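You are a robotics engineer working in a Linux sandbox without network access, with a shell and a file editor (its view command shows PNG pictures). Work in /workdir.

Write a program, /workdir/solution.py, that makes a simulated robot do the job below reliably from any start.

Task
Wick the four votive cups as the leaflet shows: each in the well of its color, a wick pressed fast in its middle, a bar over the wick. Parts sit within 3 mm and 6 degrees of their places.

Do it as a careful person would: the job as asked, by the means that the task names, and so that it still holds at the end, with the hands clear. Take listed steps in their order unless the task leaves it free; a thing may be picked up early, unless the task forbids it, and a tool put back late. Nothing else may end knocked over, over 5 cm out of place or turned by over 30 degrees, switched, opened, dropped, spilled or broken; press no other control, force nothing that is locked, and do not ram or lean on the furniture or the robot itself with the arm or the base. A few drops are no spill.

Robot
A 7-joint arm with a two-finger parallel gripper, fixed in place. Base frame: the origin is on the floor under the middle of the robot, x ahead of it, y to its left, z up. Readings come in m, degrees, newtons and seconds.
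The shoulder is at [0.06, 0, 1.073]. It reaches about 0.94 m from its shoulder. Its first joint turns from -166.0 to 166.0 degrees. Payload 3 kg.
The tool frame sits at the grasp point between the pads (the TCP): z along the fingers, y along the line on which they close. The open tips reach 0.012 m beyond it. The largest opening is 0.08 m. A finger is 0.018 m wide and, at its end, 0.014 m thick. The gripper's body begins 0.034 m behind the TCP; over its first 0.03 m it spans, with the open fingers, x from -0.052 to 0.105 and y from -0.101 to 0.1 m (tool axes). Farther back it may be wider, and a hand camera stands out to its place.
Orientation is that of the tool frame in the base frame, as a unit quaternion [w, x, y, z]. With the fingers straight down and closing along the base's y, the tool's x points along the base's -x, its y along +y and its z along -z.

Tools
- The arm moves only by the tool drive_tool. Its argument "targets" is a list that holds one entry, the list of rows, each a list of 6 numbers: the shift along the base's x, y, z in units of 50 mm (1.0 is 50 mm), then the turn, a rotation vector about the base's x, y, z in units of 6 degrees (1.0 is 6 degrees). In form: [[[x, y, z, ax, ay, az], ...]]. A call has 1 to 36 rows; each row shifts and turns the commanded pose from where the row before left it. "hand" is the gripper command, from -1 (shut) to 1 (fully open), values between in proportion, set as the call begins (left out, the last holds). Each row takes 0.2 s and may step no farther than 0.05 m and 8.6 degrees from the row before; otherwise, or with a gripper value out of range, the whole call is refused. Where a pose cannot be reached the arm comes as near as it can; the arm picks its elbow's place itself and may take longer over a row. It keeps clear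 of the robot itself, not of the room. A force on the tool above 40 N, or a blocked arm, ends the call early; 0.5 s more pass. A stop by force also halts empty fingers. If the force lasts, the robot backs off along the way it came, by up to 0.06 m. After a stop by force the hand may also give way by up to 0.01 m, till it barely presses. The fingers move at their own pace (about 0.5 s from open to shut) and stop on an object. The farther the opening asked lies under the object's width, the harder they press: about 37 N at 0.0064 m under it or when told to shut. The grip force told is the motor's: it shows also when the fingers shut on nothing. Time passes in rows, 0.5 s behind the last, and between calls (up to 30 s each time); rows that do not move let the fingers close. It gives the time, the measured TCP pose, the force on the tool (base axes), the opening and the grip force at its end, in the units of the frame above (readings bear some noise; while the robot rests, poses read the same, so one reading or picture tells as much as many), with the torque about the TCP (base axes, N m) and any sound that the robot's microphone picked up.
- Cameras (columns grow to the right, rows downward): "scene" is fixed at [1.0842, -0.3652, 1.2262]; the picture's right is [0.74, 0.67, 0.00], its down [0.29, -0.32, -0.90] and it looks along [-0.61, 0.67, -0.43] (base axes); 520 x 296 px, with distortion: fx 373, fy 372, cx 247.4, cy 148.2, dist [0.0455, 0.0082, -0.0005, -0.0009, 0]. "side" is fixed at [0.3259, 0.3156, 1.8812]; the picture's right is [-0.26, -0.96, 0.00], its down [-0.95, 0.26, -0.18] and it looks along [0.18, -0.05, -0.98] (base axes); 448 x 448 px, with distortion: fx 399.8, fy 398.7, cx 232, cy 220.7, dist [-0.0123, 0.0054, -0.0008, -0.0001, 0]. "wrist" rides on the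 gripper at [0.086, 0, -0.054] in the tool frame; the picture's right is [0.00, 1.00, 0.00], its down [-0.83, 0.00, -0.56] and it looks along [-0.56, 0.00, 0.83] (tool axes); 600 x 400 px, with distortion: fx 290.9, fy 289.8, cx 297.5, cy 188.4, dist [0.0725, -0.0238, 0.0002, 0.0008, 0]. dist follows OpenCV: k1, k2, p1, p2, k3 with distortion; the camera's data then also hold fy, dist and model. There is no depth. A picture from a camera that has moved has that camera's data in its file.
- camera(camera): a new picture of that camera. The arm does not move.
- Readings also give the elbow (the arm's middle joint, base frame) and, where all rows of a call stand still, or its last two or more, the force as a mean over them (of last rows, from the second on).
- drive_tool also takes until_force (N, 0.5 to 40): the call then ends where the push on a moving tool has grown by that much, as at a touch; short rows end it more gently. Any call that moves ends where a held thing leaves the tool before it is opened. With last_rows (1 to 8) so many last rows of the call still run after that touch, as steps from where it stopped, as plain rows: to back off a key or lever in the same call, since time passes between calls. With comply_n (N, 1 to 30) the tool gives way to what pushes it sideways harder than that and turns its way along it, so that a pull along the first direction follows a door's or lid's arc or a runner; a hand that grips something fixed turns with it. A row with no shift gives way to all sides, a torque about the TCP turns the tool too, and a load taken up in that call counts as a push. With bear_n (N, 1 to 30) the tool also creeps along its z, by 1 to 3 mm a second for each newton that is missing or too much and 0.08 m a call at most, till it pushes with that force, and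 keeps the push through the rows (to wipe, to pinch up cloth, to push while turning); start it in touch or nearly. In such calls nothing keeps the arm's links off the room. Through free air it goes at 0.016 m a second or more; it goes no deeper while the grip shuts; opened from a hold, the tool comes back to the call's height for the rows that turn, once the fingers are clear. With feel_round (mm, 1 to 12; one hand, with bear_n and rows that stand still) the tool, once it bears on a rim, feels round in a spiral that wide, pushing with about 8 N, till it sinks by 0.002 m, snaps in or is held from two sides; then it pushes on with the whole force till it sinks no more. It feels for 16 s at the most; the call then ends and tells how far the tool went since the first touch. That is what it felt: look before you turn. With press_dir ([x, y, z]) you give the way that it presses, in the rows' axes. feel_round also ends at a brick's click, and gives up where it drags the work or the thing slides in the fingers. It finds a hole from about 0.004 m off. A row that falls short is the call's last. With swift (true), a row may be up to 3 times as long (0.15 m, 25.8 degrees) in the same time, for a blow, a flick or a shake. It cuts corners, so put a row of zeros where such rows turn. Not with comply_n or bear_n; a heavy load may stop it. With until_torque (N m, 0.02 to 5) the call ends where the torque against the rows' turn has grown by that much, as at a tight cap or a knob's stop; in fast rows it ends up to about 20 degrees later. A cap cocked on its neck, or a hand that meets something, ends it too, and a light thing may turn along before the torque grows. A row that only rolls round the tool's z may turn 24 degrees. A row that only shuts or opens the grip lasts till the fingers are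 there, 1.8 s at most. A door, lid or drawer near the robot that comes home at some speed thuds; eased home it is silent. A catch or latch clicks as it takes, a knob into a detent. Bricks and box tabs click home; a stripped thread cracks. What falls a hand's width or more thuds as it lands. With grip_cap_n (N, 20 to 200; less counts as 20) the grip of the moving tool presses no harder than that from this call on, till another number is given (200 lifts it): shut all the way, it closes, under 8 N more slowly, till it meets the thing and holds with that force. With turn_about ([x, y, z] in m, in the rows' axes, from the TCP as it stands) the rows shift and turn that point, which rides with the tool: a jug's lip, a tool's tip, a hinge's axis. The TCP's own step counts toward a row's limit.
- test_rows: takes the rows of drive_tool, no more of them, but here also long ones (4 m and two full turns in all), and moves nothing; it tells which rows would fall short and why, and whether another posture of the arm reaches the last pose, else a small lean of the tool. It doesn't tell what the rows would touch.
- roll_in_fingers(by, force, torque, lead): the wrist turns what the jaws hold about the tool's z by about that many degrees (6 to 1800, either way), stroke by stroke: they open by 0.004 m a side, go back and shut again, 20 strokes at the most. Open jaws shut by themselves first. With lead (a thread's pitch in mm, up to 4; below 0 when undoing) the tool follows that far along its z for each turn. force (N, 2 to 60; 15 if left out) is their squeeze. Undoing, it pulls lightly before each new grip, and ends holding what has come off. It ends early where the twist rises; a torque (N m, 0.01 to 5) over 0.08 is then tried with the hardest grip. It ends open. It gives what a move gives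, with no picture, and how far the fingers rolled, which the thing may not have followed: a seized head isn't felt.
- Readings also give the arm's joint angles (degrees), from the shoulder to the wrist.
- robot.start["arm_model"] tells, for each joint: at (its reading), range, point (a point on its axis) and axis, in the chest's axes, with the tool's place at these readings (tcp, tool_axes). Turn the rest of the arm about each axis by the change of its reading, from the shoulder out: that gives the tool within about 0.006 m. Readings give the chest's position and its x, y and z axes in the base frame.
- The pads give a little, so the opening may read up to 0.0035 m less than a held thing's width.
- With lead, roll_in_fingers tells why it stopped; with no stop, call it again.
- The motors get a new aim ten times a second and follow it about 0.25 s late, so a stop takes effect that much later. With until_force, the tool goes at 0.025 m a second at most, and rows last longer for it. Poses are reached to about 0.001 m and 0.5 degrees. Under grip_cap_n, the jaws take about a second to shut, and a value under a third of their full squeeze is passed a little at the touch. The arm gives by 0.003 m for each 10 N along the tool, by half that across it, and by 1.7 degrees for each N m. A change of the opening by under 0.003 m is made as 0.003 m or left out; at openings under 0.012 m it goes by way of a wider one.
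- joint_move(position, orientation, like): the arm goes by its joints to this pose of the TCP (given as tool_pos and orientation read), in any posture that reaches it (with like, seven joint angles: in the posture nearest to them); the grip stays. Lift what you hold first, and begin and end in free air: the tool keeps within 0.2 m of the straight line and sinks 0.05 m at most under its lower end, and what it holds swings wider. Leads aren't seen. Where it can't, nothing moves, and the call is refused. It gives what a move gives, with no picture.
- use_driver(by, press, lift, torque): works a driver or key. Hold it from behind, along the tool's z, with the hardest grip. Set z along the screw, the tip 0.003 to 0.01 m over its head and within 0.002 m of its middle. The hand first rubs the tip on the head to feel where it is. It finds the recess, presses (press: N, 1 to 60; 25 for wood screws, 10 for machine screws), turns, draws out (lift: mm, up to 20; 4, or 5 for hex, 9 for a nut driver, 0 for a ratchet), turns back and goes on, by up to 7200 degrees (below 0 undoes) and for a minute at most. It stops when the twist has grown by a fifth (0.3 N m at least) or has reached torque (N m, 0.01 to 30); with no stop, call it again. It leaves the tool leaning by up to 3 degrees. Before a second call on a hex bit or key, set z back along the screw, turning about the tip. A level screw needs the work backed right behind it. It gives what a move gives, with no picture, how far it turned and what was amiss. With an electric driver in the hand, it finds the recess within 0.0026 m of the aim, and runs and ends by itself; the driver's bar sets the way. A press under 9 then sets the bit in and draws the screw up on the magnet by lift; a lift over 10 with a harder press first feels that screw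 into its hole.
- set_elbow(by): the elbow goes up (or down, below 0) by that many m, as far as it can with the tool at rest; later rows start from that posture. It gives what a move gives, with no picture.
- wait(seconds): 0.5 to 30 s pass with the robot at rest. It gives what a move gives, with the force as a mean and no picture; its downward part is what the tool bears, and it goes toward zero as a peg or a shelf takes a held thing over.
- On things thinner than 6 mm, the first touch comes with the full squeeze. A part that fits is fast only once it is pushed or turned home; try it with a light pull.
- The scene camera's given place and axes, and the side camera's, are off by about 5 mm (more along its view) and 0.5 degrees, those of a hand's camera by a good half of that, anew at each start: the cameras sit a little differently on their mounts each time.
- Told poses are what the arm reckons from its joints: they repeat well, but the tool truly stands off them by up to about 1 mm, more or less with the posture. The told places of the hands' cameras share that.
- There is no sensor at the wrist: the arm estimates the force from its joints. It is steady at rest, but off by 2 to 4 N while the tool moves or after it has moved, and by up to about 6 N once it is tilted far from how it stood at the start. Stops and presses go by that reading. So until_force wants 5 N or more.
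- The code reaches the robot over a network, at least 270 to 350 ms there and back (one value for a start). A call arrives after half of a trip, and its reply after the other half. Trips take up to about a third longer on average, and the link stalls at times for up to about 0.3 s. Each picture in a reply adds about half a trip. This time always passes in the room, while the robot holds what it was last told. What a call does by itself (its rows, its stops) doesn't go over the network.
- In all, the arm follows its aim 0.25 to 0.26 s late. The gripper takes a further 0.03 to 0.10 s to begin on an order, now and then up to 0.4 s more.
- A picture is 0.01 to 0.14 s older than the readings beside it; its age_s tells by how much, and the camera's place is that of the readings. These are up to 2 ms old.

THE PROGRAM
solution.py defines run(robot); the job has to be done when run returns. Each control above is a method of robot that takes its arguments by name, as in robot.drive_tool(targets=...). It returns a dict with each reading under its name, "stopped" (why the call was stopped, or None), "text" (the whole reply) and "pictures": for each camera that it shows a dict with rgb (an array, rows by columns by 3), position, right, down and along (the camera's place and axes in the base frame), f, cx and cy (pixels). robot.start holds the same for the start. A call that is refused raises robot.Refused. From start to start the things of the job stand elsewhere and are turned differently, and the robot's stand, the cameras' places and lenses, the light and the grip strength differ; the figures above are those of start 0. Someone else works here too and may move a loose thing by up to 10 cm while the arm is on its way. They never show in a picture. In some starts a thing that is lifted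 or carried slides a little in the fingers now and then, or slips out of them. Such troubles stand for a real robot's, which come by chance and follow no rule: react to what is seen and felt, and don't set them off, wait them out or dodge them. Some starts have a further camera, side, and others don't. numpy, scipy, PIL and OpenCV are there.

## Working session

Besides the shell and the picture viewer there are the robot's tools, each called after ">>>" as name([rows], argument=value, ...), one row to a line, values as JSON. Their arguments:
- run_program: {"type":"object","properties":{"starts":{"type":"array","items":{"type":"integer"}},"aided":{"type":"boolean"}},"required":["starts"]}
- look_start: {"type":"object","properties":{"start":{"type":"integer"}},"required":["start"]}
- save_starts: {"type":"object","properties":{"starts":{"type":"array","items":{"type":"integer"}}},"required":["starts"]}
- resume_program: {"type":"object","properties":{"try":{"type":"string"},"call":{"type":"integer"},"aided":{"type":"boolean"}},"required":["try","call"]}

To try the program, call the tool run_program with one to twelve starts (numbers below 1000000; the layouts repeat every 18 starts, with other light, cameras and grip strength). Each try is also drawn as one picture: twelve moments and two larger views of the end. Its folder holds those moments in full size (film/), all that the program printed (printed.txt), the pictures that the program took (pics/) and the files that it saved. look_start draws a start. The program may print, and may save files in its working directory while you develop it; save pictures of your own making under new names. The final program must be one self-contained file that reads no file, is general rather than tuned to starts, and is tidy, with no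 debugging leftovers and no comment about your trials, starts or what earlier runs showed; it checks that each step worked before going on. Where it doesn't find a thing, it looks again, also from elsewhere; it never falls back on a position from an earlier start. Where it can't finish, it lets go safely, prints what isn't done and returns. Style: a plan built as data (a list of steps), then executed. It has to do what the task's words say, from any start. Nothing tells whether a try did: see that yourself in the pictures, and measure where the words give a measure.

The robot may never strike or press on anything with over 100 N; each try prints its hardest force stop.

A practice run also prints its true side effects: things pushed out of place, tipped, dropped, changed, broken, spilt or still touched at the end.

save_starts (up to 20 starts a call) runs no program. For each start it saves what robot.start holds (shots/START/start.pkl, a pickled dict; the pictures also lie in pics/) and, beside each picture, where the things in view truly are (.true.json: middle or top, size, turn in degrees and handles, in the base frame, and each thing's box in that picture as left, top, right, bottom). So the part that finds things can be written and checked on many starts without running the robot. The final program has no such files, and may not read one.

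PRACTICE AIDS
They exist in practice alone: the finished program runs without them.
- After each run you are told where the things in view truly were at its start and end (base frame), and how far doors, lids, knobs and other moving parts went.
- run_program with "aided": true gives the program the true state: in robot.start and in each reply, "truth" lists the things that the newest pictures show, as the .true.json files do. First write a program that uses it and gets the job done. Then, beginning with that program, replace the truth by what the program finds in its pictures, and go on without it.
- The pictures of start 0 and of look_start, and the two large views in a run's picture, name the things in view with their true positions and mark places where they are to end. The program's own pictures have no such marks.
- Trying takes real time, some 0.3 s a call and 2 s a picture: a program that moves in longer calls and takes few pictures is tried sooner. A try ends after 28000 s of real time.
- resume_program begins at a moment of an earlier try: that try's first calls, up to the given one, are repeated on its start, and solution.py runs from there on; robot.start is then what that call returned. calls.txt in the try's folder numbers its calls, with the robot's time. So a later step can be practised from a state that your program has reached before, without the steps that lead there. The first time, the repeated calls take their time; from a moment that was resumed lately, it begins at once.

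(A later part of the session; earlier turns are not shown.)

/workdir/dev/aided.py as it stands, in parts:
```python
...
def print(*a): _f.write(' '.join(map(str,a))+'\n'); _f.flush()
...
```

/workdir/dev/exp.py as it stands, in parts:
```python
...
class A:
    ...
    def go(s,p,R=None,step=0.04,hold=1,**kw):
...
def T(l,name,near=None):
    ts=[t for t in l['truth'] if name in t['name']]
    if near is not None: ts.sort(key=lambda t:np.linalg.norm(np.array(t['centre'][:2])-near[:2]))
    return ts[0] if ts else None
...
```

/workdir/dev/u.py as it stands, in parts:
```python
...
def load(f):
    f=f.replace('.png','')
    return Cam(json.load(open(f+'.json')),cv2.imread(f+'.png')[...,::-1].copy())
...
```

```bash
cd /workdir; for d in $(ls -d runs/* | tail -2); do echo $d; ls $d | tr '\n' ' '; sed -e "s/'size': [^]]*], //; s/'name': //; s/'centre': //" $d/out.txt | cut -c1-130 | grep -v -e '^ *over' | head -40; done
```

```text
runs/016_start20
calls.txt film film.png log.json out.txt pics printed.txt solution.py leaflet []
   lifted white 51.9 op 0.0556 inhand [ 0.1 -0.8 15.3] 0
   placed {'white votive cup', [0.415, 0.662, 0.778], 'yaw': -34.0, 'tilt': 0, 'foot_top_z': [0.752, 0.804]}
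   lifted green 81.8 op 0.056 inhand [ 0.   0.2 14.8] 0
   placed {'green votive cup', [0.35, 0.605, 0.778], 'yaw': 64.0, 'tilt': 0, 'foot_top_z': [0.752, 0.804]}
   lifted blue 109.6 op 0.056 inhand [-1.1 -0.3 15. ] 0
   placed {'blue votive cup', [0.285, 0.548, 0.778], 'yaw': -159.0, 'tilt': 0, 'foot_top_z': [0.752, 0.804]}
   lifted red 137.2 op 0.0556 inhand [-1.3  0.1 15.1] 0
   placed {'red votive cup', [0.221, 0.491, 0.778], 'yaw': 124.0, 'tilt': 0, 'foot_top_z': [0.752, 0.804]}
   lifted wick 165.4 op 0.0021 inhand [ 0.5 -0.1 29.2] 0
   touch 0.8246
   pull [0.752, 0.804]
   placed {'votive wick', [0.415, 0.662, 0.796], 'yaw': -49.0, 'tilt': 0, 'foot_top_z': [0.758, 0.833]}
   lifted wick 201.5 op 0.0021 inhand [-1.3 -0.3 30.9] 0
   touch 0.8271
   pull [0.752, 0.804]
   placed {'votive wick', [0.349, 0.604, 0.796], 'yaw': -169.0, 'tilt': 0, 'foot_top_z': [0.758, 0.833]}
   lifted wick 238.1 op 0.0021 inhand [-0.5 -0.4 29.5] 1
   touch 0.8253
   pull [0.752, 0.804]
   placed {'votive wick', [0.285, 0.547, 0.796], 'yaw': 70.0, 'tilt': 1, 'foot_top_z': [0.758, 0.833]}
   lifted wick 273.4 op 0.0021 inhand [-1.5 -0.3 30.2] 0
   touch 0.825
   pull [0.752, 0.804]
   placed {'votive wick', [0.22, 0.491, 0.796], 'yaw': 11.0, 'tilt': 2, 'foot_top_z': [0.758, 0.834]}
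   lifted bar 311.0 op 0.0157 inhand [-1.5 -0.1 10.6] 0
   touch 0.8169
   placed {'centering bar', [0.414, 0.661, 0.806], 'yaw': 131.0, 'tilt': 0, 'foot_top_z': [0.799, 0.813]}
   lifted bar 345.9 op 0.0157 inhand [-0.7 -0.4 10.4] 1
   touch 0.8162
   placed {'centering bar', [0.351, 0.606, 0.806], 'yaw': -48.0, 'tilt': 0, 'foot_top_z': [0.799, 0.813]}
   lifted bar 380.7 op 0.0157 inhand [1.4 0.2 9.8] 0
   touch 0.8166
   placed {'centering bar', [0.291, 0.554, 0.809], 'yaw': -56.0, 'tilt': 10, 'foot_top_z': [0.8, 0.819]}
   lifted bar 414.4 op 0.0157 inhand [-1.5 -0.6  9.1] 0
   touch 0.8153
   placed {'centering bar', [0.219, 0.491, 0.806], 'yaw': -44.0, 'tilt': 0, 'foot_top_z': [0.799, 0.813]}
runs/016_start21
calls.txt film film.png log.json out.txt pics printed.txt solution.py leaflet []
   lifted white 52.1 op 0.056 inhand [-0.4 -0.1 15.8] 0
   placed {'white votive cup', [0.506, 0.483, 0.778], 'yaw': -143.0, 'tilt': 0, 'foot_top_z': [0.752, 0.804]}
   lifted green 81.5 op 0.056 inhand [-0.6 -0.3 15.4] 0
   placed {'green votive cup', [0.458, 0.555, 0.778], 'yaw': 173.0, 'tilt': 0, 'foot_top_z': [0.752, 0.804]}
   lifted blue 109.8 op 0.0554 inhand [-0.   0.3 15.1] 0
   placed {'blue votive cup', [0.41, 0.627, 0.778], 'yaw': -137.0, 'tilt': 0, 'foot_top_z': [0.752, 0.804]}
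   lifted red 139.0 op 0.056 inhand [-0.3 -0.1 15.8] 0
   placed {'red votive cup', [0.362, 0.698, 0.778], 'yaw': -144.0, 'tilt': 0, 'foot_top_z': [0.752, 0.804]}
   lifted wick 167.8 op 0.0019 inhand [-0.4 -0.  30.4] 0
   touch 0.8257
   pull [0.752, 0.804]
   placed {'votive wick', [0.506, 0.483, 0.795], 'yaw': 154.0, 'tilt': 0, 'foot_top_z': [0.758, 0.833]}
   lifted wick 201.2 op 0.0019 inhand [ 0.2 -0.  31.2] 0
   touch 0.8281
   pull [0.752, 0.804]
   placed {'votive wick', [0.459, 0.555, 0.796], 'yaw': -146.0, 'tilt': 0, 'foot_top_z': [0.758, 0.833]}
   lifted wick 235.4 op 0.0019 inhand [ 1.1  0.2 30.1] 0
   touch 0.8254
   pull [0.756, 0.808]
   placed {'votive wick', [0.41, 0.626, 0.795], 'yaw': -26.0, 'tilt': 0, 'foot_top_z': [0.758, 0.833]}
   lifted wick 271.4 op 0.0019 inhand [ 0.3  0.1 30. ] 1
   touch 0.8284
   pull [0.752, 0.804]
   placed {'votive wick', [0.362, 0.698, 0.796], 'yaw': -146.0, 'tilt': 1, 'foot_top_z': [0.758, 0.833]}
   lifted bar 310.0 op 0.0 inhand [-16.4  77.9 171.7] 0
   lifted bar 326.5 op 0.0154 inhand [-0.2  0.7 10.3] 0
   touch 0.8157
   placed {'centering bar', [0.458, 0.561, 0.81], 'yaw': -148.0, 'tilt': 13, 'foot_top_z': [0.796, 0.824]}
   lifted bar 360.1 op 0.0157 inhand [ 0.1  0.1 10.7] 0
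   touch 0.8162
   placed {'centering bar', [0.412, 0.627, 0.806], 'yaw': -146.0, 'tilt': 0, 'foot_top_z': [0.799, 0.813]}
far/tilted bar
```

```bash
cd /workdir; cat > dev/t2.py <<'E'
import json,glob,sys,numpy as np
for d in ('runs/016_start20','runs/016_start21'):
    L=json.load(open(d+'/log.json')); F=sorted(glob.glob(d+'/pics/*wrist.png'))[1:]
    assert len(L)==len(F)
    for e,f in zip(L,F):
        if e['tag'] in('low wick','pull wick') or (d[-2:]=='21' and e['tag'] in('seated bar','placed bar','lifted bar','near bar')):
            p=np.array(e['tool_pos'])
            g=lambda n:min([t for t in e['truth'] if n in t['name']],key=lambda t:np.linalg.norm(t['centre']-p))
            w=g('bar' if 'bar' in e['tag'] else 'wick');c=g('cup')
            print(f[-13:-10],e['tag'],e['time_s'],p,np.round((np.array(w['centre'])-c['centre'])*1000),w['tilt'],c['tilt'])
E
python3 dev/t2.py; awk '$2>168 && $2<186' runs/016_start20/calls.txt; awk '$2>205 && $2<214' runs/016_start20/calls.txt
```

```text
129 low wick 174.0 [0.4148 0.6613 0.8348] [ 0. -1. 28.] 0 0
135 pull wick 181.7 [0.4148 0.6615 0.8286] [ 0.  0. 23.] 0 0
154 low wick 210.1 [0.3496 0.6039 0.8349] [-1. -1. 26.] 0 0
160 pull wick 217.9 [0.3495 0.6039 0.8317] [-1. -1. 22.] 0 0
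179 low wick 245.6 [0.2843 0.546  0.8343] [-1. -1. 27.] 1 0
184 pull wick 253.3 [0.2847 0.5465 0.8296] [-1. -2. 22.] 1 0
203 low wick 281.2 [0.2203 0.4895 0.8346] [-1. -1. 27.] 0 0
209 pull wick 289.1 [0.2204 0.4889 0.83  ] [-1. -1. 22.] 0 0
130 low wick 174.1 [0.5062 0.4831 0.8352] [ 0.  0. 27.] 0 0
136 pull wick 182.2 [0.506  0.4824 0.8298] [ 0. -1. 22.] 0 0
155 low wick 209.1 [0.4575 0.5556 0.8346] [ 0.  0. 24.] 2 0
161 pull wick 216.9 [0.4582 0.5561 0.8327] [ 1. -1. 22.] 2 0
180 low wick 242.7 [0.4112 0.6279 0.8352] [ 0.  0. 27.] 0 0
186 pull wick 251.1 [0.4109 0.6275 0.8294] [ 0.  0. 17.] 0 0
205 low wick 280.3 [0.3607 0.6986 0.8343] [-1.  0. 24.] 1 0
210 pull wick 288.1 [0.3614 0.6989 0.8329] [ 0. -1. 22.] 1 0
219 near bar 300.1 [0.4299 0.3421 0.8498] [ -77. -141.  -31.] 0 0
224 lifted bar 310.0 [0.429  0.3415 0.9187] [-73. -62. -31.] 0 0
229 near bar 316.6 [0.6606 0.198  0.8486] [ 154. -285.  -31.] 0 0
234 lifted bar 326.5 [0.6603 0.1973 0.9183] [ 154. -285.  130.] 0 0
241 seated bar 340.3 [0.4584 0.5561 0.8157] [ 1.  0. 28.] 0 0
245 placed bar 344.5 [0.4579 0.5563 0.9006] [ 1.  7. 27.] 13 13
249 near bar 350.1 [0.6659 0.3365 0.8501] [ 160. -146.  -31.] 0 0
253 lifted bar 360.1 [0.6661 0.3369 0.9187] [ 160. -146.  130.] 0 0
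261 seated bar 375.1 [0.4108 0.6279 0.8162] [ 1.  0. 28.] 0 0
264 placed bar 379.1 [0.4107 0.6277 0.9002] [ 1.  0. 28.] 0 0
102 170.3 s drive_tool
103 171.7 s drive_tool
104 172.0 s camera
105 174.0 s drive_tool
106 174.3 s camera
107 176.8 s drive_tool
108 179.7 s drive_tool
109 179.9 s camera
110 181.7 s drive_tool
111 182.0 s camera
112 183.8 s drive_tool
113 185.7 s drive_tool
124 206.4 s drive_tool
125 207.8 s drive_tool
126 208.1 s camera
127 210.1 s drive_tool
128 210.4 s camera
129 213.0 s drive_tool
```

```bash
cd /workdir; cat dev/base.py > dev/exp.py; cat >> dev/exp.py <<'E'
def run(robot):
    a=A(robot); R=a.R; cup=a.p*[1,1,0]+[0,0.0005,0]
    def st(tag): l=a.last; print(tag,np.round((a.p-cup)*1000,1).tolist(),l['force'],[x for x in l['text'].split('\n') if 'heard' in x or 'went' in x])
    def rel(d,n=1,hold=2,**kw):
        a.last=robot.drive_tool(targets=[[list(np.array(d)/n/0.05)+[0,0,0]]*n+[[0]*6]*hold],**kw); a.p=np.array(a.last['tool_pos'])
    def lift():
        rel([0,0,0.004],3)
        l=robot.camera(camera='wrist'); ok=T(l,'cup',a.p)['foot_top_z'][0]>0.7535; w=T(l,'wick',a.p); print('     STUCK' if ok else '     loose',w['centre'],w['tilt'],T(l,'cup',a.p)['centre'])
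        return ok
    for d,hold in PLAN:
        a.go(cup+[0,0,0.833],R,step=0.01)
        rel([0,0,-0.025],13,0,until_force=5); st('touch')
        rel([0,0,-d],5,hold); st('  push %g %d'%(d,hold))
        rel([0,0,d],5)
        if lift(): return
        a.go(cup+[0,0,0.845],R,step=0.01)
E
(cat dev/exp.py; echo "PLAN=[(0.001,1),(0.004,1),(0.007,1),(0.010,1),(0.013,1),(0.016,1),(0.007,25),(0.016,25)]") > solution.py
```

```text
(no output)
```

>>> resume_program(try="016_start20", call=106, aided=true)

```text
start 20: the program ran to its end; ended at 196 s after 13 calls; force stops 0; side effects: vt wick1 is still touched; vt cup white does not stay where it was left; vt wick1 does not stay where it was left; picture: runs/017_start20/film.png
truly, at the start (base frame, m): pouring plate middle [0.31, 0.586, 0.75], turned -139.0 degrees; white votive cup middle [0.185, 0.658, 0.766], turned -85.0 degrees; votive wick middle [0.48, 0.448, 0.777], turned 171.0 degrees; centering bar middle [0.407, 0.47, 0.747], turned 150.0 degrees; green votive cup middle [0.11, 0.576, 0.766], turned 19.0 degrees; votive wick middle [0.541, 0.441, 0.777], turned 87.0 degrees; centering bar middle [0.617, 0.508, 0.747], turned -142.0 degrees; blue votive cup middle [0.028, 0.644, 0.766], turned 163.0 degrees; votive wick middle [0.721, 0.342, 0.777], turned -60.0 degrees; centering bar middle [0.67, 0.463, 0.747], turned -103.0 degrees; red votive cup middle [0.109, 0.736, 0.766], turned 79.0 degrees; votive wick middle [0.693, 0.29, 0.777], turned -7.0 degrees; centering bar middle [0.518, 0.128, 0.747], turned 28.0 degrees
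truly, at the end (base frame, m): pouring plate middle [0.31, 0.586, 0.75], turned -139.0 degrees; white votive cup middle [0.415, 0.662, 0.782], turned -34.0 degrees; votive wick middle [0.415, 0.661, 0.8], turned -49.0 degrees; centering bar middle [0.407, 0.47, 0.747], turned 150.0 degrees; green votive cup middle [0.35, 0.605, 0.778], turned 64.0 degrees; votive wick middle [0.541, 0.441, 0.777], turned 87.0 degrees; centering bar middle [0.617, 0.508, 0.747], turned -142.0 degrees; blue votive cup middle [0.285, 0.548, 0.778], turned -159.0 degrees; votive wick middle [0.721, 0.342, 0.777], turned -60.0 degrees; centering bar middle [0.67, 0.463, 0.747], turned -103.0 degrees; red votive cup middle [0.221, 0.491, 0.778], turned 124.0 degrees; votive wick middle [0.693, 0.29, 0.777], turned -7.0 degrees; centering bar middle [0.518, 0.128, 0.747], turned 28.0 degrees; leaflet middle [0.562, 0.796, 0.873], turned -46.0 degrees
truly, parts that move: blue mailer right inner wall turns from 90 (shut) to 0 (open) degrees: 0 at the start, 0 to 0 on the way, 0 at the end
touch [0.0, 0.8, 823.7] [1.4, 0.7, -1.4] []
  push 0.001 1 [0.0, 0.9, 823.3] [0.7, 1.2, 0.3] []
     loose [0.415, 0.662, 0.8] 0 [0.415, 0.662, 0.778]
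touch [0.9, -0.2, 822.9] [0.5, -1.0, 1.3] []
  push 0.004 1 [0.1, -0.3, 821.9] [0.0, -1.7, 5.4] []
     STUCK [0.415, 0.661, 0.8] 0 [0.415, 0.662, 0.782]
```

```bash
cd /workdir; python3 - <<'E'
s=open('dev/exp.py').read()
i=s.index("    for d,hold in PLAN:")
s=s[:i]+'''    for d,hold in PLAN:
        a.go(cup+[0,0,0.833],R,step=0.01)
        rel([0,0,-0.025],13,0,until_force=6); st('touch')
        z0=a.p[2]
        for k in range(d):
            rel([0,0,-0.002],1,hold); st('  push')
        rel([0,0,0.002*d],5); st('  unload')
        for k in range(3): rel([0,0,0.0015],1,1); st('  up')
        l=robot.camera(camera='wrist'); ok=T(l,'cup',a.p)['foot_top_z'][0]>0.7535; w=T(l,'wick',a.p); print('     STUCK' if ok else '     loose',w['centre'],w['tilt'],T(l,'cup',a.p)['centre'])
        if ok:
            rel([0,0,-0.0045],3)
            rel([0,0,-0.014],7,5); st('  hard push'); rel([0,0,0.014],7); lift()
            return
        a.go(cup+[0,0,0.845],R,step=0.01)
'''
open('dev/exp2.py','w').write(s)
E
(cat dev/exp2.py; echo "PLAN=[(6,1),(2,1)]") > solution.py
```

```text
(no output)
```

>>> resume_program(try="016_start20", call=106, aided=true)

```text
start 20: the program ran to its end; ended at 217 s after 28 calls; force stops 0; side effects: vt wick1 is still touched; picture: runs/018_start20/film.png
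truly, at the start (base frame, m): pouring plate middle [0.31, 0.586, 0.75], turned -139.0 degrees; white votive cup middle [0.185, 0.658, 0.766], turned -85.0 degrees; votive wick middle [0.48, 0.448, 0.777], turned 171.0 degrees; centering bar middle [0.407, 0.47, 0.747], turned 150.0 degrees; green votive cup middle [0.11, 0.576, 0.766], turned 19.0 degrees; votive wick middle [0.541, 0.441, 0.777], turned 87.0 degrees; centering bar middle [0.617, 0.508, 0.747], turned -142.0 degrees; blue votive cup middle [0.028, 0.644, 0.766], turned 163.0 degrees; votive wick middle [0.721, 0.342, 0.777], turned -60.0 degrees; centering bar middle [0.67, 0.463, 0.747], turned -103.0 degrees; red votive cup middle [0.109, 0.736, 0.766], turned 79.0 degrees; votive wick middle [0.693, 0.29, 0.777], turned -7.0 degrees; centering bar middle [0.518, 0.128, 0.747], turned 28.0 degrees
truly, at the end (base frame, m): pouring plate middle [0.31, 0.586, 0.75], turned -139.0 degrees; white votive cup middle [0.415, 0.662, 0.778], turned -33.0 degrees; votive wick middle [0.415, 0.662, 0.8], turned -49.0 degrees; centering bar middle [0.407, 0.47, 0.747], turned 150.0 degrees; green votive cup middle [0.35, 0.605, 0.778], turned 64.0 degrees; votive wick middle [0.541, 0.441, 0.777], turned 87.0 degrees; centering bar middle [0.617, 0.508, 0.747], turned -142.0 degrees; blue votive cup middle [0.285, 0.548, 0.778], turned -159.0 degrees; votive wick middle [0.721, 0.342, 0.777], turned -60.0 degrees; centering bar middle [0.67, 0.463, 0.747], turned -103.0 degrees; red votive cup middle [0.221, 0.491, 0.778], turned 124.0 degrees; votive wick middle [0.693, 0.29, 0.777], turned -7.0 degrees; centering bar middle [0.518, 0.128, 0.747], turned 28.0 degrees; leaflet middle [0.562, 0.796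, 0.873], turned -46.0 degrees
touch [0.5, 0.9, 824.0] [0.5, -0.1, 1.0] []
  push [0.4, 0.7, 823.8] [-0.1, 0.9, 3.7] []
  push [0.3, 0.7, 823.3] [0.2, 0.2, 6.4] []
  push [0.7, 1.1, 822.7] [-1.3, -0.6, 6.0] []
  push [0.6, 0.9, 821.8] [-1.0, -1.1, 9.6] []
  push [0.8, 1.0, 820.9] [-0.4, -1.2, 12.7] []
  push [0.9, 1.1, 820.0] [-2.1, -2.6, 14.2] []
  unload [0.2, 0.1, 823.6] [0.5, 0.8, -1.8] []
  up [0.1, 0.2, 825.1] [0.8, 0.8, -2.6] []
  up [0.1, 0.3, 826.3] [0.0, -0.5, -2.6] []
  up [0.3, 0.2, 828.7] [-0.6, 0.2, -1.5] []
     loose [0.415, 0.662, 0.805] 1 [0.415, 0.662, 0.778]
touch [0.9, 0.1, 819.3] [-0.3, -1.0, 3.7] []
  push [0.3, -0.2, 818.5] [0.0, -0.5, 3.2] []
  push [0.5, 0.1, 817.6] [-1.2, -1.4, 6.0] []
  unload [0.2, -0.2, 818.0] [-0.9, -0.2, -0.5] []
  up [0.4, -0.1, 819.8] [0.7, 0.1, -1.8] []
  up [0.5, -0.1, 821.5] [0.0, 1.0, -0.7] []
  up [0.2, -0.3, 823.1] [-0.6, 0.1, -1.4] []
     STUCK [0.415, 0.661, 0.801] 0 [0.415, 0.662, 0.783]
  hard push [0.7, 0.9, 817.9] [-4.5, -5.5, 20.5] []
     loose [0.415, 0.662, 0.8] 1 [0.415, 0.662, 0.778]
```

```bash
cd /workdir; ls; ls dev runs; cat dev/u.py; cat dev/base.py; cat dev/aided.py
```

```text
dev
pics
runs
shots
solution.py
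start0
dev:
a.png
aided.py
b.png
base.py
exp.py
exp2.py
m.py
m_scene.png
m_side.png
m_wrist.png
mont.py
stat.py
t1.py
t2.py
u.py

runs:
002_start3
003_start3
004_start3
005_start3
006_start3
007_start3
008_start3
009_start3
010_start3
011_start3
012_start3
013_start3
014_start3
015_start20
015_start21
016_start20
016_start21
017_start20
018_start20
import numpy as np, cv2, json, pickle, glob
np.set_printoptions(precision=4,suppress=True,linewidth=200)
class Cam:
    def __init__(s,d,rgb):
        s.p=np.array(d['position']); R=np.array([d['right'],d['down'],d['along']]).T
        U,_,V=np.linalg.svd(R); s.R=U@V
        s.f=np.array([d['f'],d['fy']]); s.c=np.array([d['cx'],d['cy']]); s.k=np.array(d['dist']); s.rgb=rgb
    def proj(s,P):
        q=(np.asarray(P,float)-s.p)@s.R; x=q[...,0]/q[...,2]; y=q[...,1]/q[...,2]
        k1,k2,p1,p2,k3=s.k; r=x*x+y*y; g=1+k1*r+k2*r*r+k3*r**3
        return np.stack([x*g+2*p1*x*y+p2*(r+2*x*x),y*g+p1*(r+2*y*y)+2*p2*x*y],-1)*s.f+s.c
    def ortho(s,c,yaw,w,h,res):
        u=np.array([np.cos(np.radians(yaw)),np.sin(np.radians(yaw)),0]); v=np.array([u[1],-u[0],0])
        a,b=np.meshgrid(np.arange(-w/2,w/2,res),np.arange(-h/2,h/2,res))
        uv=s.proj(np.array(c)+a[...,None]*u+b[...,None]*v).astype(np.float32)
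        return cv2.remap(s.rgb,uv[...,0],uv[...,1],cv2.INTER_CUBIC)
def load(f):
    f=f.replace('.png','')
    return Cam(json.load(open(f+'.json')),cv2.imread(f+'.png')[...,::-1].copy())
def save(f,im): cv2.imwrite(f,np.ascontiguousarray(im[...,::-1]))
def truth(s):
    th={}
    for f in glob.glob(f'shots/{s%18}/pics/*.true.json'):
        for t in json.load(open(f))['things']: th[(t['name'],tuple(t['centre']))]=t
    return list(th.values())
import numpy as np, json, pickle
from scipy.spatial.transform import Rotation as Rot
from PIL import Image
def quat2R(q): return Rot.from_quat([q[1],q[2],q[3],q[0]]).as_matrix()
def down(yaw,tilt=0):
    # camera looks toward heading yaw; tilt>0 leans the fingers outward
    R0=np.diag([-1.,1,-1])
    return Rot.from_euler('z',yaw,degrees=True).as_matrix()@Rot.from_euler('y',-tilt,degrees=True).as_matrix()@R0
CAMP=np.array([0.086,0,-0.054]); CAMA=np.array([-0.5612,0,0.8277])
class A:
    verbose=False
    def __init__(s,robot):
        s.r=robot; s.last=robot.start
        s.p=np.array(s.last['tool_pos']); s.R=quat2R(s.last['orientation'])
    def go(s,p,R=None,step=0.04,hold=1,**kw):
        R=s.R if R is None else R
        d=np.array(p)-s.p; rv=Rot.from_matrix(R@s.R.T).as_rotvec(degrees=True)
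        n=int(max(1,np.ceil(np.linalg.norm(d)/step),np.ceil(np.linalg.norm(rv)/8)))
        rows=[list(d/n/0.05)+list(rv/n/6)]*n+[[0]*6]*hold
        while rows:
            s.last=s.r.drive_tool(targets=[rows[:36]],**kw); rows=rows[36:]
        s.p=np.array(s.last['tool_pos']); s.R=quat2R(s.last['orientation'])
        l=s.last
        if s.verbose: print('go',np.round(p,4),l['tool_pos'],'F',l['force'],'op',l['opening'],(l['stopped'] or '')[:20])
        return l
    def view(s,tgt,yaw,tilt,dist,**kw):
        R=down(yaw,tilt)
        c=np.array(tgt)-dist*R@CAMA
        s.go(c-R@CAMP,R,**kw)
        return s.r.camera(camera='wrist')
def T(l,name,near=None):
    ts=[t for t in l['truth'] if name in t['name']]
    if near is not None: ts.sort(key=lambda t:np.linalg.norm(np.array(t['centre'][:2])-near[:2]))
    return ts[0] if ts else None
def show(a,*names):
    l=a.r.camera(camera='wrist')
    for n in names:
        t=T(l,n,a.p); print('   truth',n,t and (t['centre'],t['yaw'],t['tilt'],t['foot_top_z']))
    return l
def snd(a):
    for x in a.last['text'].split('\n'):
        if not any(x.startswith(k) for k in ('time_s','tool_pos','orient','force','moment','opening','grasp','joint','elbow','chest')): print('      >',x)
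import numpy as np, json
from scipy.spatial.transform import Rotation as Rot
_f=open('out.txt','w')
def print(*a): _f.write(' '.join(map(str,a))+'\n'); _f.flush()
SH=np.array([0.06,0,1.073])
def frame(h,t): return (Rot.from_euler('ZY',[h,-t],degrees=True).as_matrix())@np.diag([-1.,1,-1])
def polar(p): return np.hypot(p[0]-SH[0],p[1]), np.degrees(np.arctan2(p[1],p[0]-SH[0]))
def cart(r,az,z): return np.array([SH[0]+r*np.cos(np.radians(az)),r*np.sin(np.radians(az)),z])
def unit(h): return np.array([np.cos(np.radians(h)),np.sin(np.radians(h)),0])
class Arm:
    def __init__(s,robot):
        s.r=robot; s.last=robot.start; s.p=np.array(s.last['tool_pos']); s.h=0.; s.t=0.; s.log=[]; s.truth=list(robot.start['truth'])
    def go(s,p,h=None,t=None,step=0.045,hold=1,**kw):
        h=s.h if h is None else h; t=s.t if t is None else t; p=np.array(p,float)
        a=np.array([*polar(s.p),s.p[2],s.h,s.t]); b=np.array([*polar(p),p[2],h,t])
        n=int(max(1,np.ceil(np.linalg.norm(p-s.p)*1.1/step),np.ceil(np.hypot(h-s.h,t-s.t)/8)))
        Q=[a+(b-a)*i/n for i in range(n+1)]; rows=[]
        for u,v in zip(Q,Q[1:]):
            rows.append(list((cart(*v[:3])-cart(*u[:3]))/0.05)+list(Rot.from_matrix(frame(*v[3:])@frame(*u[3:]).T).as_rotvec(degrees=True)/6))
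        rows+=[[0]*6]*hold
        while rows:
            s.last=s.r.drive_tool(targets=[rows[:36]],**kw); rows=rows[36:]
        m=np.array(s.last['tool_pos']); s.h,s.t=h,t
        if s.last['stopped']: 
            s.p=np.array([p[0],p[1],m[2]]) if 'until_force' in kw else m
            if 'as much as was asked' not in s.last['stopped']: print('STOP',s.last['time_s'],s.last['stopped'])
        else: s.p=p if np.linalg.norm(m-p)<0.003 or kw.get('press') else m
        if 'heard' in s.last['text']: print('HEARD',s.last['time_s'],[x for x in s.last['text'].split('\n') if 'heard' in x])
        return s.last
    def up(s,z): s.go([s.p[0],s.p[1],z],step=0.03)
    def pic(s,tag):
        l={**s.last,**s.r.camera(camera='wrist')}
        s.log.append(dict(tag=tag,**{k:l[k] for k in('time_s','tool_pos','orientation','opening','joint angles','truth')}))
        json.dump(s.log,open('log.json','w'))
        return l
def near(l,name,p):
    ts=[t for t in l['truth'] if name in t['name']]
    ts.sort(key=lambda t:np.linalg.norm(np.array(t['centre'][:2])-p[:2]))
    return ts[0] if ts else None
def wrap(h,az,sym): return az+((h-az+sym/2)%sym-sym/2)
def run(robot):
    a=Arm(robot); things={}
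    def note(l):
        for t in l['truth']: things[(t['name'],tuple(np.round(t['centre'],2)))]=t
    pl=near(robot.start,'plate',a.p); paz=polar(pl['centre'])[1]
    azs=paz+np.arange(-55,56,22)
    if abs(polar(a.p)[1]-azs[0])>abs(polar(a.p)[1]-azs[-1]): azs=azs[::-1]
    for az in azs:
        a.go(cart(0.52,az,1.05),az,-20); note(a.pic('survey'))
    print('leaflet',[t for t in things.values() if t['name']=='leaflet'])
    c=np.array(pl['centre']); u=unit(pl['yaw']); v=unit(pl['yaw']+90)
    for rel,t,z in ((-90,-10,0.94),(0,0,0.92),(90,-25,0.94),(170,-10,0.95)):
        h=paz+rel; p=c-unit(h)*(z-0.70)*np.tan(np.radians(34+t))*0.9+unit(h)*0.07-unit(paz)*0.03; p[2]=z
        a.go(p,h,t); a.pic('plate')
    wells={k:c+u*d+v*0.0125 for k,d in zip(('white','green','blue','red'),(-.129,-.043,.043,.129))}
    a.go(cart(0.52,paz,0.95),paz,0)
    def lost(tag,l,name,ref):
        t=near(l,name,a.p)
        d=None if t is None else np.round((np.array(t['centre'])-l['tool_pos'])@frame(a.h,a.t)*1000,1)
        print('  ',tag,l['time_s'],'op',l['opening'],'inhand',d,t and t['tilt'])
        return None if d is None or np.linalg.norm(d)>60 else (np.array(t['centre'])-l['tool_pos'])*[1,1,0]
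    def others(p): return [np.array(t['centre']) for t in things.values() if t['name']!='leaflet' and 'plate' not in t['name'] and np.linalg.norm(np.array(t['centre'][:2])-p[:2])>0.02]
    def pick(name,p,z,hand,hov):
        az=polar(p)[1]
        a.go([p[0],p[1],0.91],az,0,hand=hand); l=a.pic('hover '+name); t=near(l,name,p)
        if t is None: print('gone',name); return
        if np.linalg.norm(np.array(t['centre'][:2])-p[:2])>0.004: print('MOVED',name,p,t['centre'],t['tilt'])
        p=np.array(t['centre'])
        if polar(p)[0]>0.785 or t['tilt']>5: print('far/tilted',name); return
        if 'bar' in name: h=wrap(t['yaw'],az,180)
        else:
            def clear(h): return min(min(np.linalg.norm((o-p-k*unit(h+90)*(hand+1)*0.025)[:2]) for o in others(p) for k in(-1,1)),0.06)
            h=max(az+np.array([0,20,-20,45,-45,70,-70]),key=clear)
        a.go([p[0],p[1],hov],h,0); l=a.pic('near '+name); t=near(l,name,p)
        if t is None or np.linalg.norm(np.array(t['centre'][:2])-p[:2])>0.003: print('MOVED late',name,t); a.up(0.91); return
        a.go([p[0],p[1],z],step=0.005,until_force=10)
        if a.last['stopped']: print('blocked',name); a.up(0.91); return
        a.go(a.p,hand=-1,hold=3); a.up(0.92)
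        return lost('lifted '+name,a.pic('lifted '+name),name,p)
    done=[]
    for k,w in wells.items():
        t=[t for t in things.values() if k in t['name']][0]
        if pick(k,np.array(t['centre']),0.781,1,0.84) is None: continue
        h=wrap(pl['yaw']+90,paz,180)
        a.go([w[0],w[1],0.92],h,0); a.go([w[0],w[1],0.83],step=0.03)
        d=lost('over',a.pic('over '+k),k,w)
        if d is None: a.up(0.92); continue
        a.go([*(w-d)[:2],0.808],step=0.01); a.pic('low '+k)
        a.go([*(w-d)[:2],0.785],step=0.002,until_force=6)
        if a.last['tool_pos'][2]>0.796:
            l=robot.drive_tool(targets=[[[0]*6]*2],bear_n=10,feel_round=4); a.p=np.array(l['tool_pos']); print('   felt',a.p)
        a.pic('seated '+k); a.go(a.p,hand=0.8,hold=3); a.up(0.90); t=near(a.pic('placed '+k),k,w); print('   placed',t); done.append(k)
    for kind in ('wick','bar'):
        src=[np.array(t['centre']) for t in things.values() if kind in t['name']]
        src.sort(key=lambda p:polar(p)[0]); ok=[]
        for k,p in zip(done,src):
            w=wells[k]
            if (pick(kind,p,0.807,-0.3,0.85) if kind=='wick' else pick(kind,p,0.7585,-0.1,0.85)) is None: a.up(0.92); continue
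            h=wrap(pl['yaw']+90,paz,180)
            a.go([w[0],w[1],0.92],h,0); a.go([w[0],w[1],0.885 if kind=='wick' else 0.865],step=0.03)
            l=a.pic('over '+kind); d=lost('over',l,kind,w)
            if d is None: a.up(0.92); continue
            w=np.array(near(l,k,w)['centre'])
            a.go([*(w-d)[:2],0.835 if kind=='wick' else 0.855],step=0.015); a.pic('low '+kind)
            a.go([*(w-d)[:2],0.812],step=0.002,until_force=6); print('   touch',a.last['tool_pos'][2])
            if kind=='wick':
                p0=a.p.copy()
                robot.drive_tool(targets=[[[0,0,-0.03,0,0,0]]*5+[[0]*6]*2+[[0,0,0.05,0,0,0]]*3]); a.pic('seated wick')
                a.go(p0+[0,0,0.0045],step=0.002); l=a.pic('pull wick'); print('   pull',near(l,k,w)['foot_top_z']); a.go(p0,step=0.002)
            else: a.pic('seated bar')
            a.go(a.p,hand=-0.3,hold=3); a.up(0.92 if kind=='wick' else 0.90); print('   placed',near(a.pic('placed '+kind),kind,w)); ok.append(k)
        done=ok
```

```bash
cd /workdir; cat dev/exp2.py; cat solution.py | head -150; ls runs/016_start20 runs/016_start20/pics | head -40
```

```text
import numpy as np, json, pickle
from scipy.spatial.transform import Rotation as Rot
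from PIL import Image
def quat2R(q): return Rot.from_quat([q[1],q[2],q[3],q[0]]).as_matrix()
def down(yaw,tilt=0):
    # camera looks toward heading yaw; tilt>0 leans the fingers outward
    R0=np.diag([-1.,1,-1])
    return Rot.from_euler('z',yaw,degrees=True).as_matrix()@Rot.from_euler('y',-tilt,degrees=True).as_matrix()@R0
CAMP=np.array([0.086,0,-0.054]); CAMA=np.array([-0.5612,0,0.8277])
class A:
    verbose=False
    def __init__(s,robot):
        s.r=robot; s.last=robot.start
        s.p=np.array(s.last['tool_pos']); s.R=quat2R(s.last['orientation'])
    def go(s,p,R=None,step=0.04,hold=1,**kw):
        R=s.R if R is None else R
        d=np.array(p)-s.p; rv=Rot.from_matrix(R@s.R.T).as_rotvec(degrees=True)
        n=int(max(1,np.ceil(np.linalg.norm(d)/step),np.ceil(np.linalg.norm(rv)/8)))
        rows=[list(d/n/0.05)+list(rv/n/6)]*n+[[0]*6]*hold
        while rows:
            s.last=s.r.drive_tool(targets=[rows[:36]],**kw); rows=rows[36:]
        s.p=np.array(s.last['tool_pos']); s.R=quat2R(s.last['orientation'])
        l=s.last
        if s.verbose: print('go',np.round(p,4),l['tool_pos'],'F',l['force'],'op',l['opening'],(l['stopped'] or '')[:20])
        return l
    def view(s,tgt,yaw,tilt,dist,**kw):
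        R=down(yaw,tilt)
        c=np.array(tgt)-dist*R@CAMA
        s.go(c-R@CAMP,R,**kw)
        return s.r.camera(camera='wrist')
def T(l,name,near=None):
    ts=[t for t in l['truth'] if name in t['name']]
    if near is not None: ts.sort(key=lambda t:np.linalg.norm(np.array(t['centre'][:2])-near[:2]))
    return ts[0] if ts else None
def show(a,*names):
    l=a.r.camera(camera='wrist')
    for n in names:
        t=T(l,n,a.p); print('   truth',n,t and (t['centre'],t['yaw'],t['tilt'],t['foot_top_z']))
    return l
def snd(a):
    for x in a.last['text'].split('\n'):
        if not any(x.startswith(k) for k in ('time_s','tool_pos','orient','force','moment','opening','grasp','joint','elbow','chest')): print('      >',x)
def run(robot):
    a=A(robot); R=a.R; cup=a.p*[1,1,0]+[0,0.0005,0]
    def st(tag): l=a.last; print(tag,np.round((a.p-cup)*1000,1).tolist(),l['force'],[x for x in l['text'].split('\n') if 'heard' in x or 'went' in x])
    def rel(d,n=1,hold=2,**kw):
        a.last=robot.drive_tool(targets=[[list(np.array(d)/n/0.05)+[0,0,0]]*n+[[0]*6]*hold],**kw); a.p=np.array(a.last['tool_pos'])
    def lift():
        rel([0,0,0.004],3)
        l=robot.camera(camera='wrist'); ok=T(l,'cup',a.p)['foot_top_z'][0]>0.7535; w=T(l,'wick',a.p); print('     STUCK' if ok else '     loose',w['centre'],w['tilt'],T(l,'cup',a.p)['centre'])
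        return ok
    for d,hold in PLAN:
        a.go(cup+[0,0,0.833],R,step=0.01)
        rel([0,0,-0.025],13,0,until_force=6); st('touch')
        z0=a.p[2]
        for k in range(d):
            rel([0,0,-0.002],1,hold); st('  push')
        rel([0,0,0.002*d],5); st('  unload')
        for k in range(3): rel([0,0,0.0015],1,1); st('  up')
        l=robot.camera(camera='wrist'); ok=T(l,'cup',a.p)['foot_top_z'][0]>0.7535; w=T(l,'wick',a.p); print('     STUCK' if ok else '     loose',w['centre'],w['tilt'],T(l,'cup',a.p)['centre'])
        if ok:
            rel([0,0,-0.0045],3)
            rel([0,0,-0.014],7,5); st('  hard push'); rel([0,0,0.014],7); lift()
            return
        a.go(cup+[0,0,0.845],R,step=0.01)
import numpy as np, json, pickle
from scipy.spatial.transform import Rotation as Rot
from PIL import Image
def quat2R(q): return Rot.from_quat([q[1],q[2],q[3],q[0]]).as_matrix()
def down(yaw,tilt=0):
    # camera looks toward heading yaw; tilt>0 leans the fingers outward
    R0=np.diag([-1.,1,-1])
    return Rot.from_euler('z',yaw,degrees=True).as_matrix()@Rot.from_euler('y',-tilt,degrees=True).as_matrix()@R0
CAMP=np.array([0.086,0,-0.054]); CAMA=np.array([-0.5612,0,0.8277])
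class A:
    verbose=False
    def __init__(s,robot):
        s.r=robot; s.last=robot.start
        s.p=np.array(s.last['tool_pos']); s.R=quat2R(s.last['orientation'])
    def go(s,p,R=None,step=0.04,hold=1,**kw):
        R=s.R if R is None else R
        d=np.array(p)-s.p; rv=Rot.from_matrix(R@s.R.T).as_rotvec(degrees=True)
        n=int(max(1,np.ceil(np.linalg.norm(d)/step),np.ceil(np.linalg.norm(rv)/8)))
        rows=[list(d/n/0.05)+list(rv/n/6)]*n+[[0]*6]*hold
        while rows:
            s.last=s.r.drive_tool(targets=[rows[:36]],**kw); rows=rows[36:]
        s.p=np.array(s.last['tool_pos']); s.R=quat2R(s.last['orientation'])
        l=s.last
        if s.verbose: print('go',np.round(p,4),l['tool_pos'],'F',l['force'],'op',l['opening'],(l['stopped'] or '')[:20])
        return l
    def view(s,tgt,yaw,tilt,dist,**kw):
        R=down(yaw,tilt)
        c=np.array(tgt)-dist*R@CAMA
        s.go(c-R@CAMP,R,**kw)
        return s.r.camera(camera='wrist')
def T(l,name,near=None):
    ts=[t for t in l['truth'] if name in t['name']]
    if near is not None: ts.sort(key=lambda t:np.linalg.norm(np.array(t['centre'][:2])-near[:2]))
    return ts[0] if ts else None
def show(a,*names):
    l=a.r.camera(camera='wrist')
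    for n in names:
        t=T(l,n,a.p); print('   truth',n,t and (t['centre'],t['yaw'],t['tilt'],t['foot_top_z']))
    return l
def snd(a):
    for x in a.last['text'].split('\n'):
        if not any(x.startswith(k) for k in ('time_s','tool_pos','orient','force','moment','opening','grasp','joint','elbow','chest')): print('      >',x)
def run(robot):
    a=A(robot); R=a.R; cup=a.p*[1,1,0]+[0,0.0005,0]
    def st(tag): l=a.last; print(tag,np.round((a.p-cup)*1000,1).tolist(),l['force'],[x for x in l['text'].split('\n') if 'heard' in x or 'went' in x])
    def rel(d,n=1,hold=2,**kw):
        a.last=robot.drive_tool(targets=[[list(np.array(d)/n/0.05)+[0,0,0]]*n+[[0]*6]*hold],**kw); a.p=np.array(a.last['tool_pos'])
    def lift():
        rel([0,0,0.004],3)
        l=robot.camera(camera='wrist'); ok=T(l,'cup',a.p)['foot_top_z'][0]>0.7535; w=T(l,'wick',a.p); print('     STUCK' if ok else '     loose',w['centre'],w['tilt'],T(l,'cup',a.p)['centre'])
        return ok
    for d,hold in PLAN:
        a.go(cup+[0,0,0.833],R,step=0.01)
        rel([0,0,-0.025],13,0,until_force=6); st('touch')
        z0=a.p[2]
        for k in range(d):
            rel([0,0,-0.002],1,hold); st('  push')
        rel([0,0,0.002*d],5); st('  unload')
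        for k in range(3): rel([0,0,0.0015],1,1); st('  up')
        l=robot.camera(camera='wrist'); ok=T(l,'cup',a.p)['foot_top_z'][0]>0.7535; w=T(l,'wick',a.p); print('     STUCK' if ok else '     loose',w['centre'],w['tilt'],T(l,'cup',a.p)['centre'])
        if ok:
            rel([0,0,-0.0045],3)
            rel([0,0,-0.014],7,5); st('  hard push'); rel([0,0,0.014],7); lift()
            return
        a.go(cup+[0,0,0.845],R,step=0.01)
PLAN=[(6,1),(2,1)]
runs/016_start20:
calls.txt
film
film.png
log.json
out.txt
pics
printed.txt
solution.py

runs/016_start20/pics:
000_scene.json
000_scene.png
000_side.json
000_side.png
000_wrist.json
000_wrist.png
002_wrist.json
002_wrist.png
005_wrist.json
005_wrist.png
007_wrist.json
007_wrist.png
010_wrist.json
010_wrist.png
012_wrist.json
012_wrist.png
014_wrist.json
014_wrist.png
017_wrist.json
017_wrist.png
020_wrist.json
020_wrist.png
023_wrist.json
023_wrist.png
025_wrist.json
025_wrist.png
029_wrist.json
029_wrist.png
031_wrist.json
```

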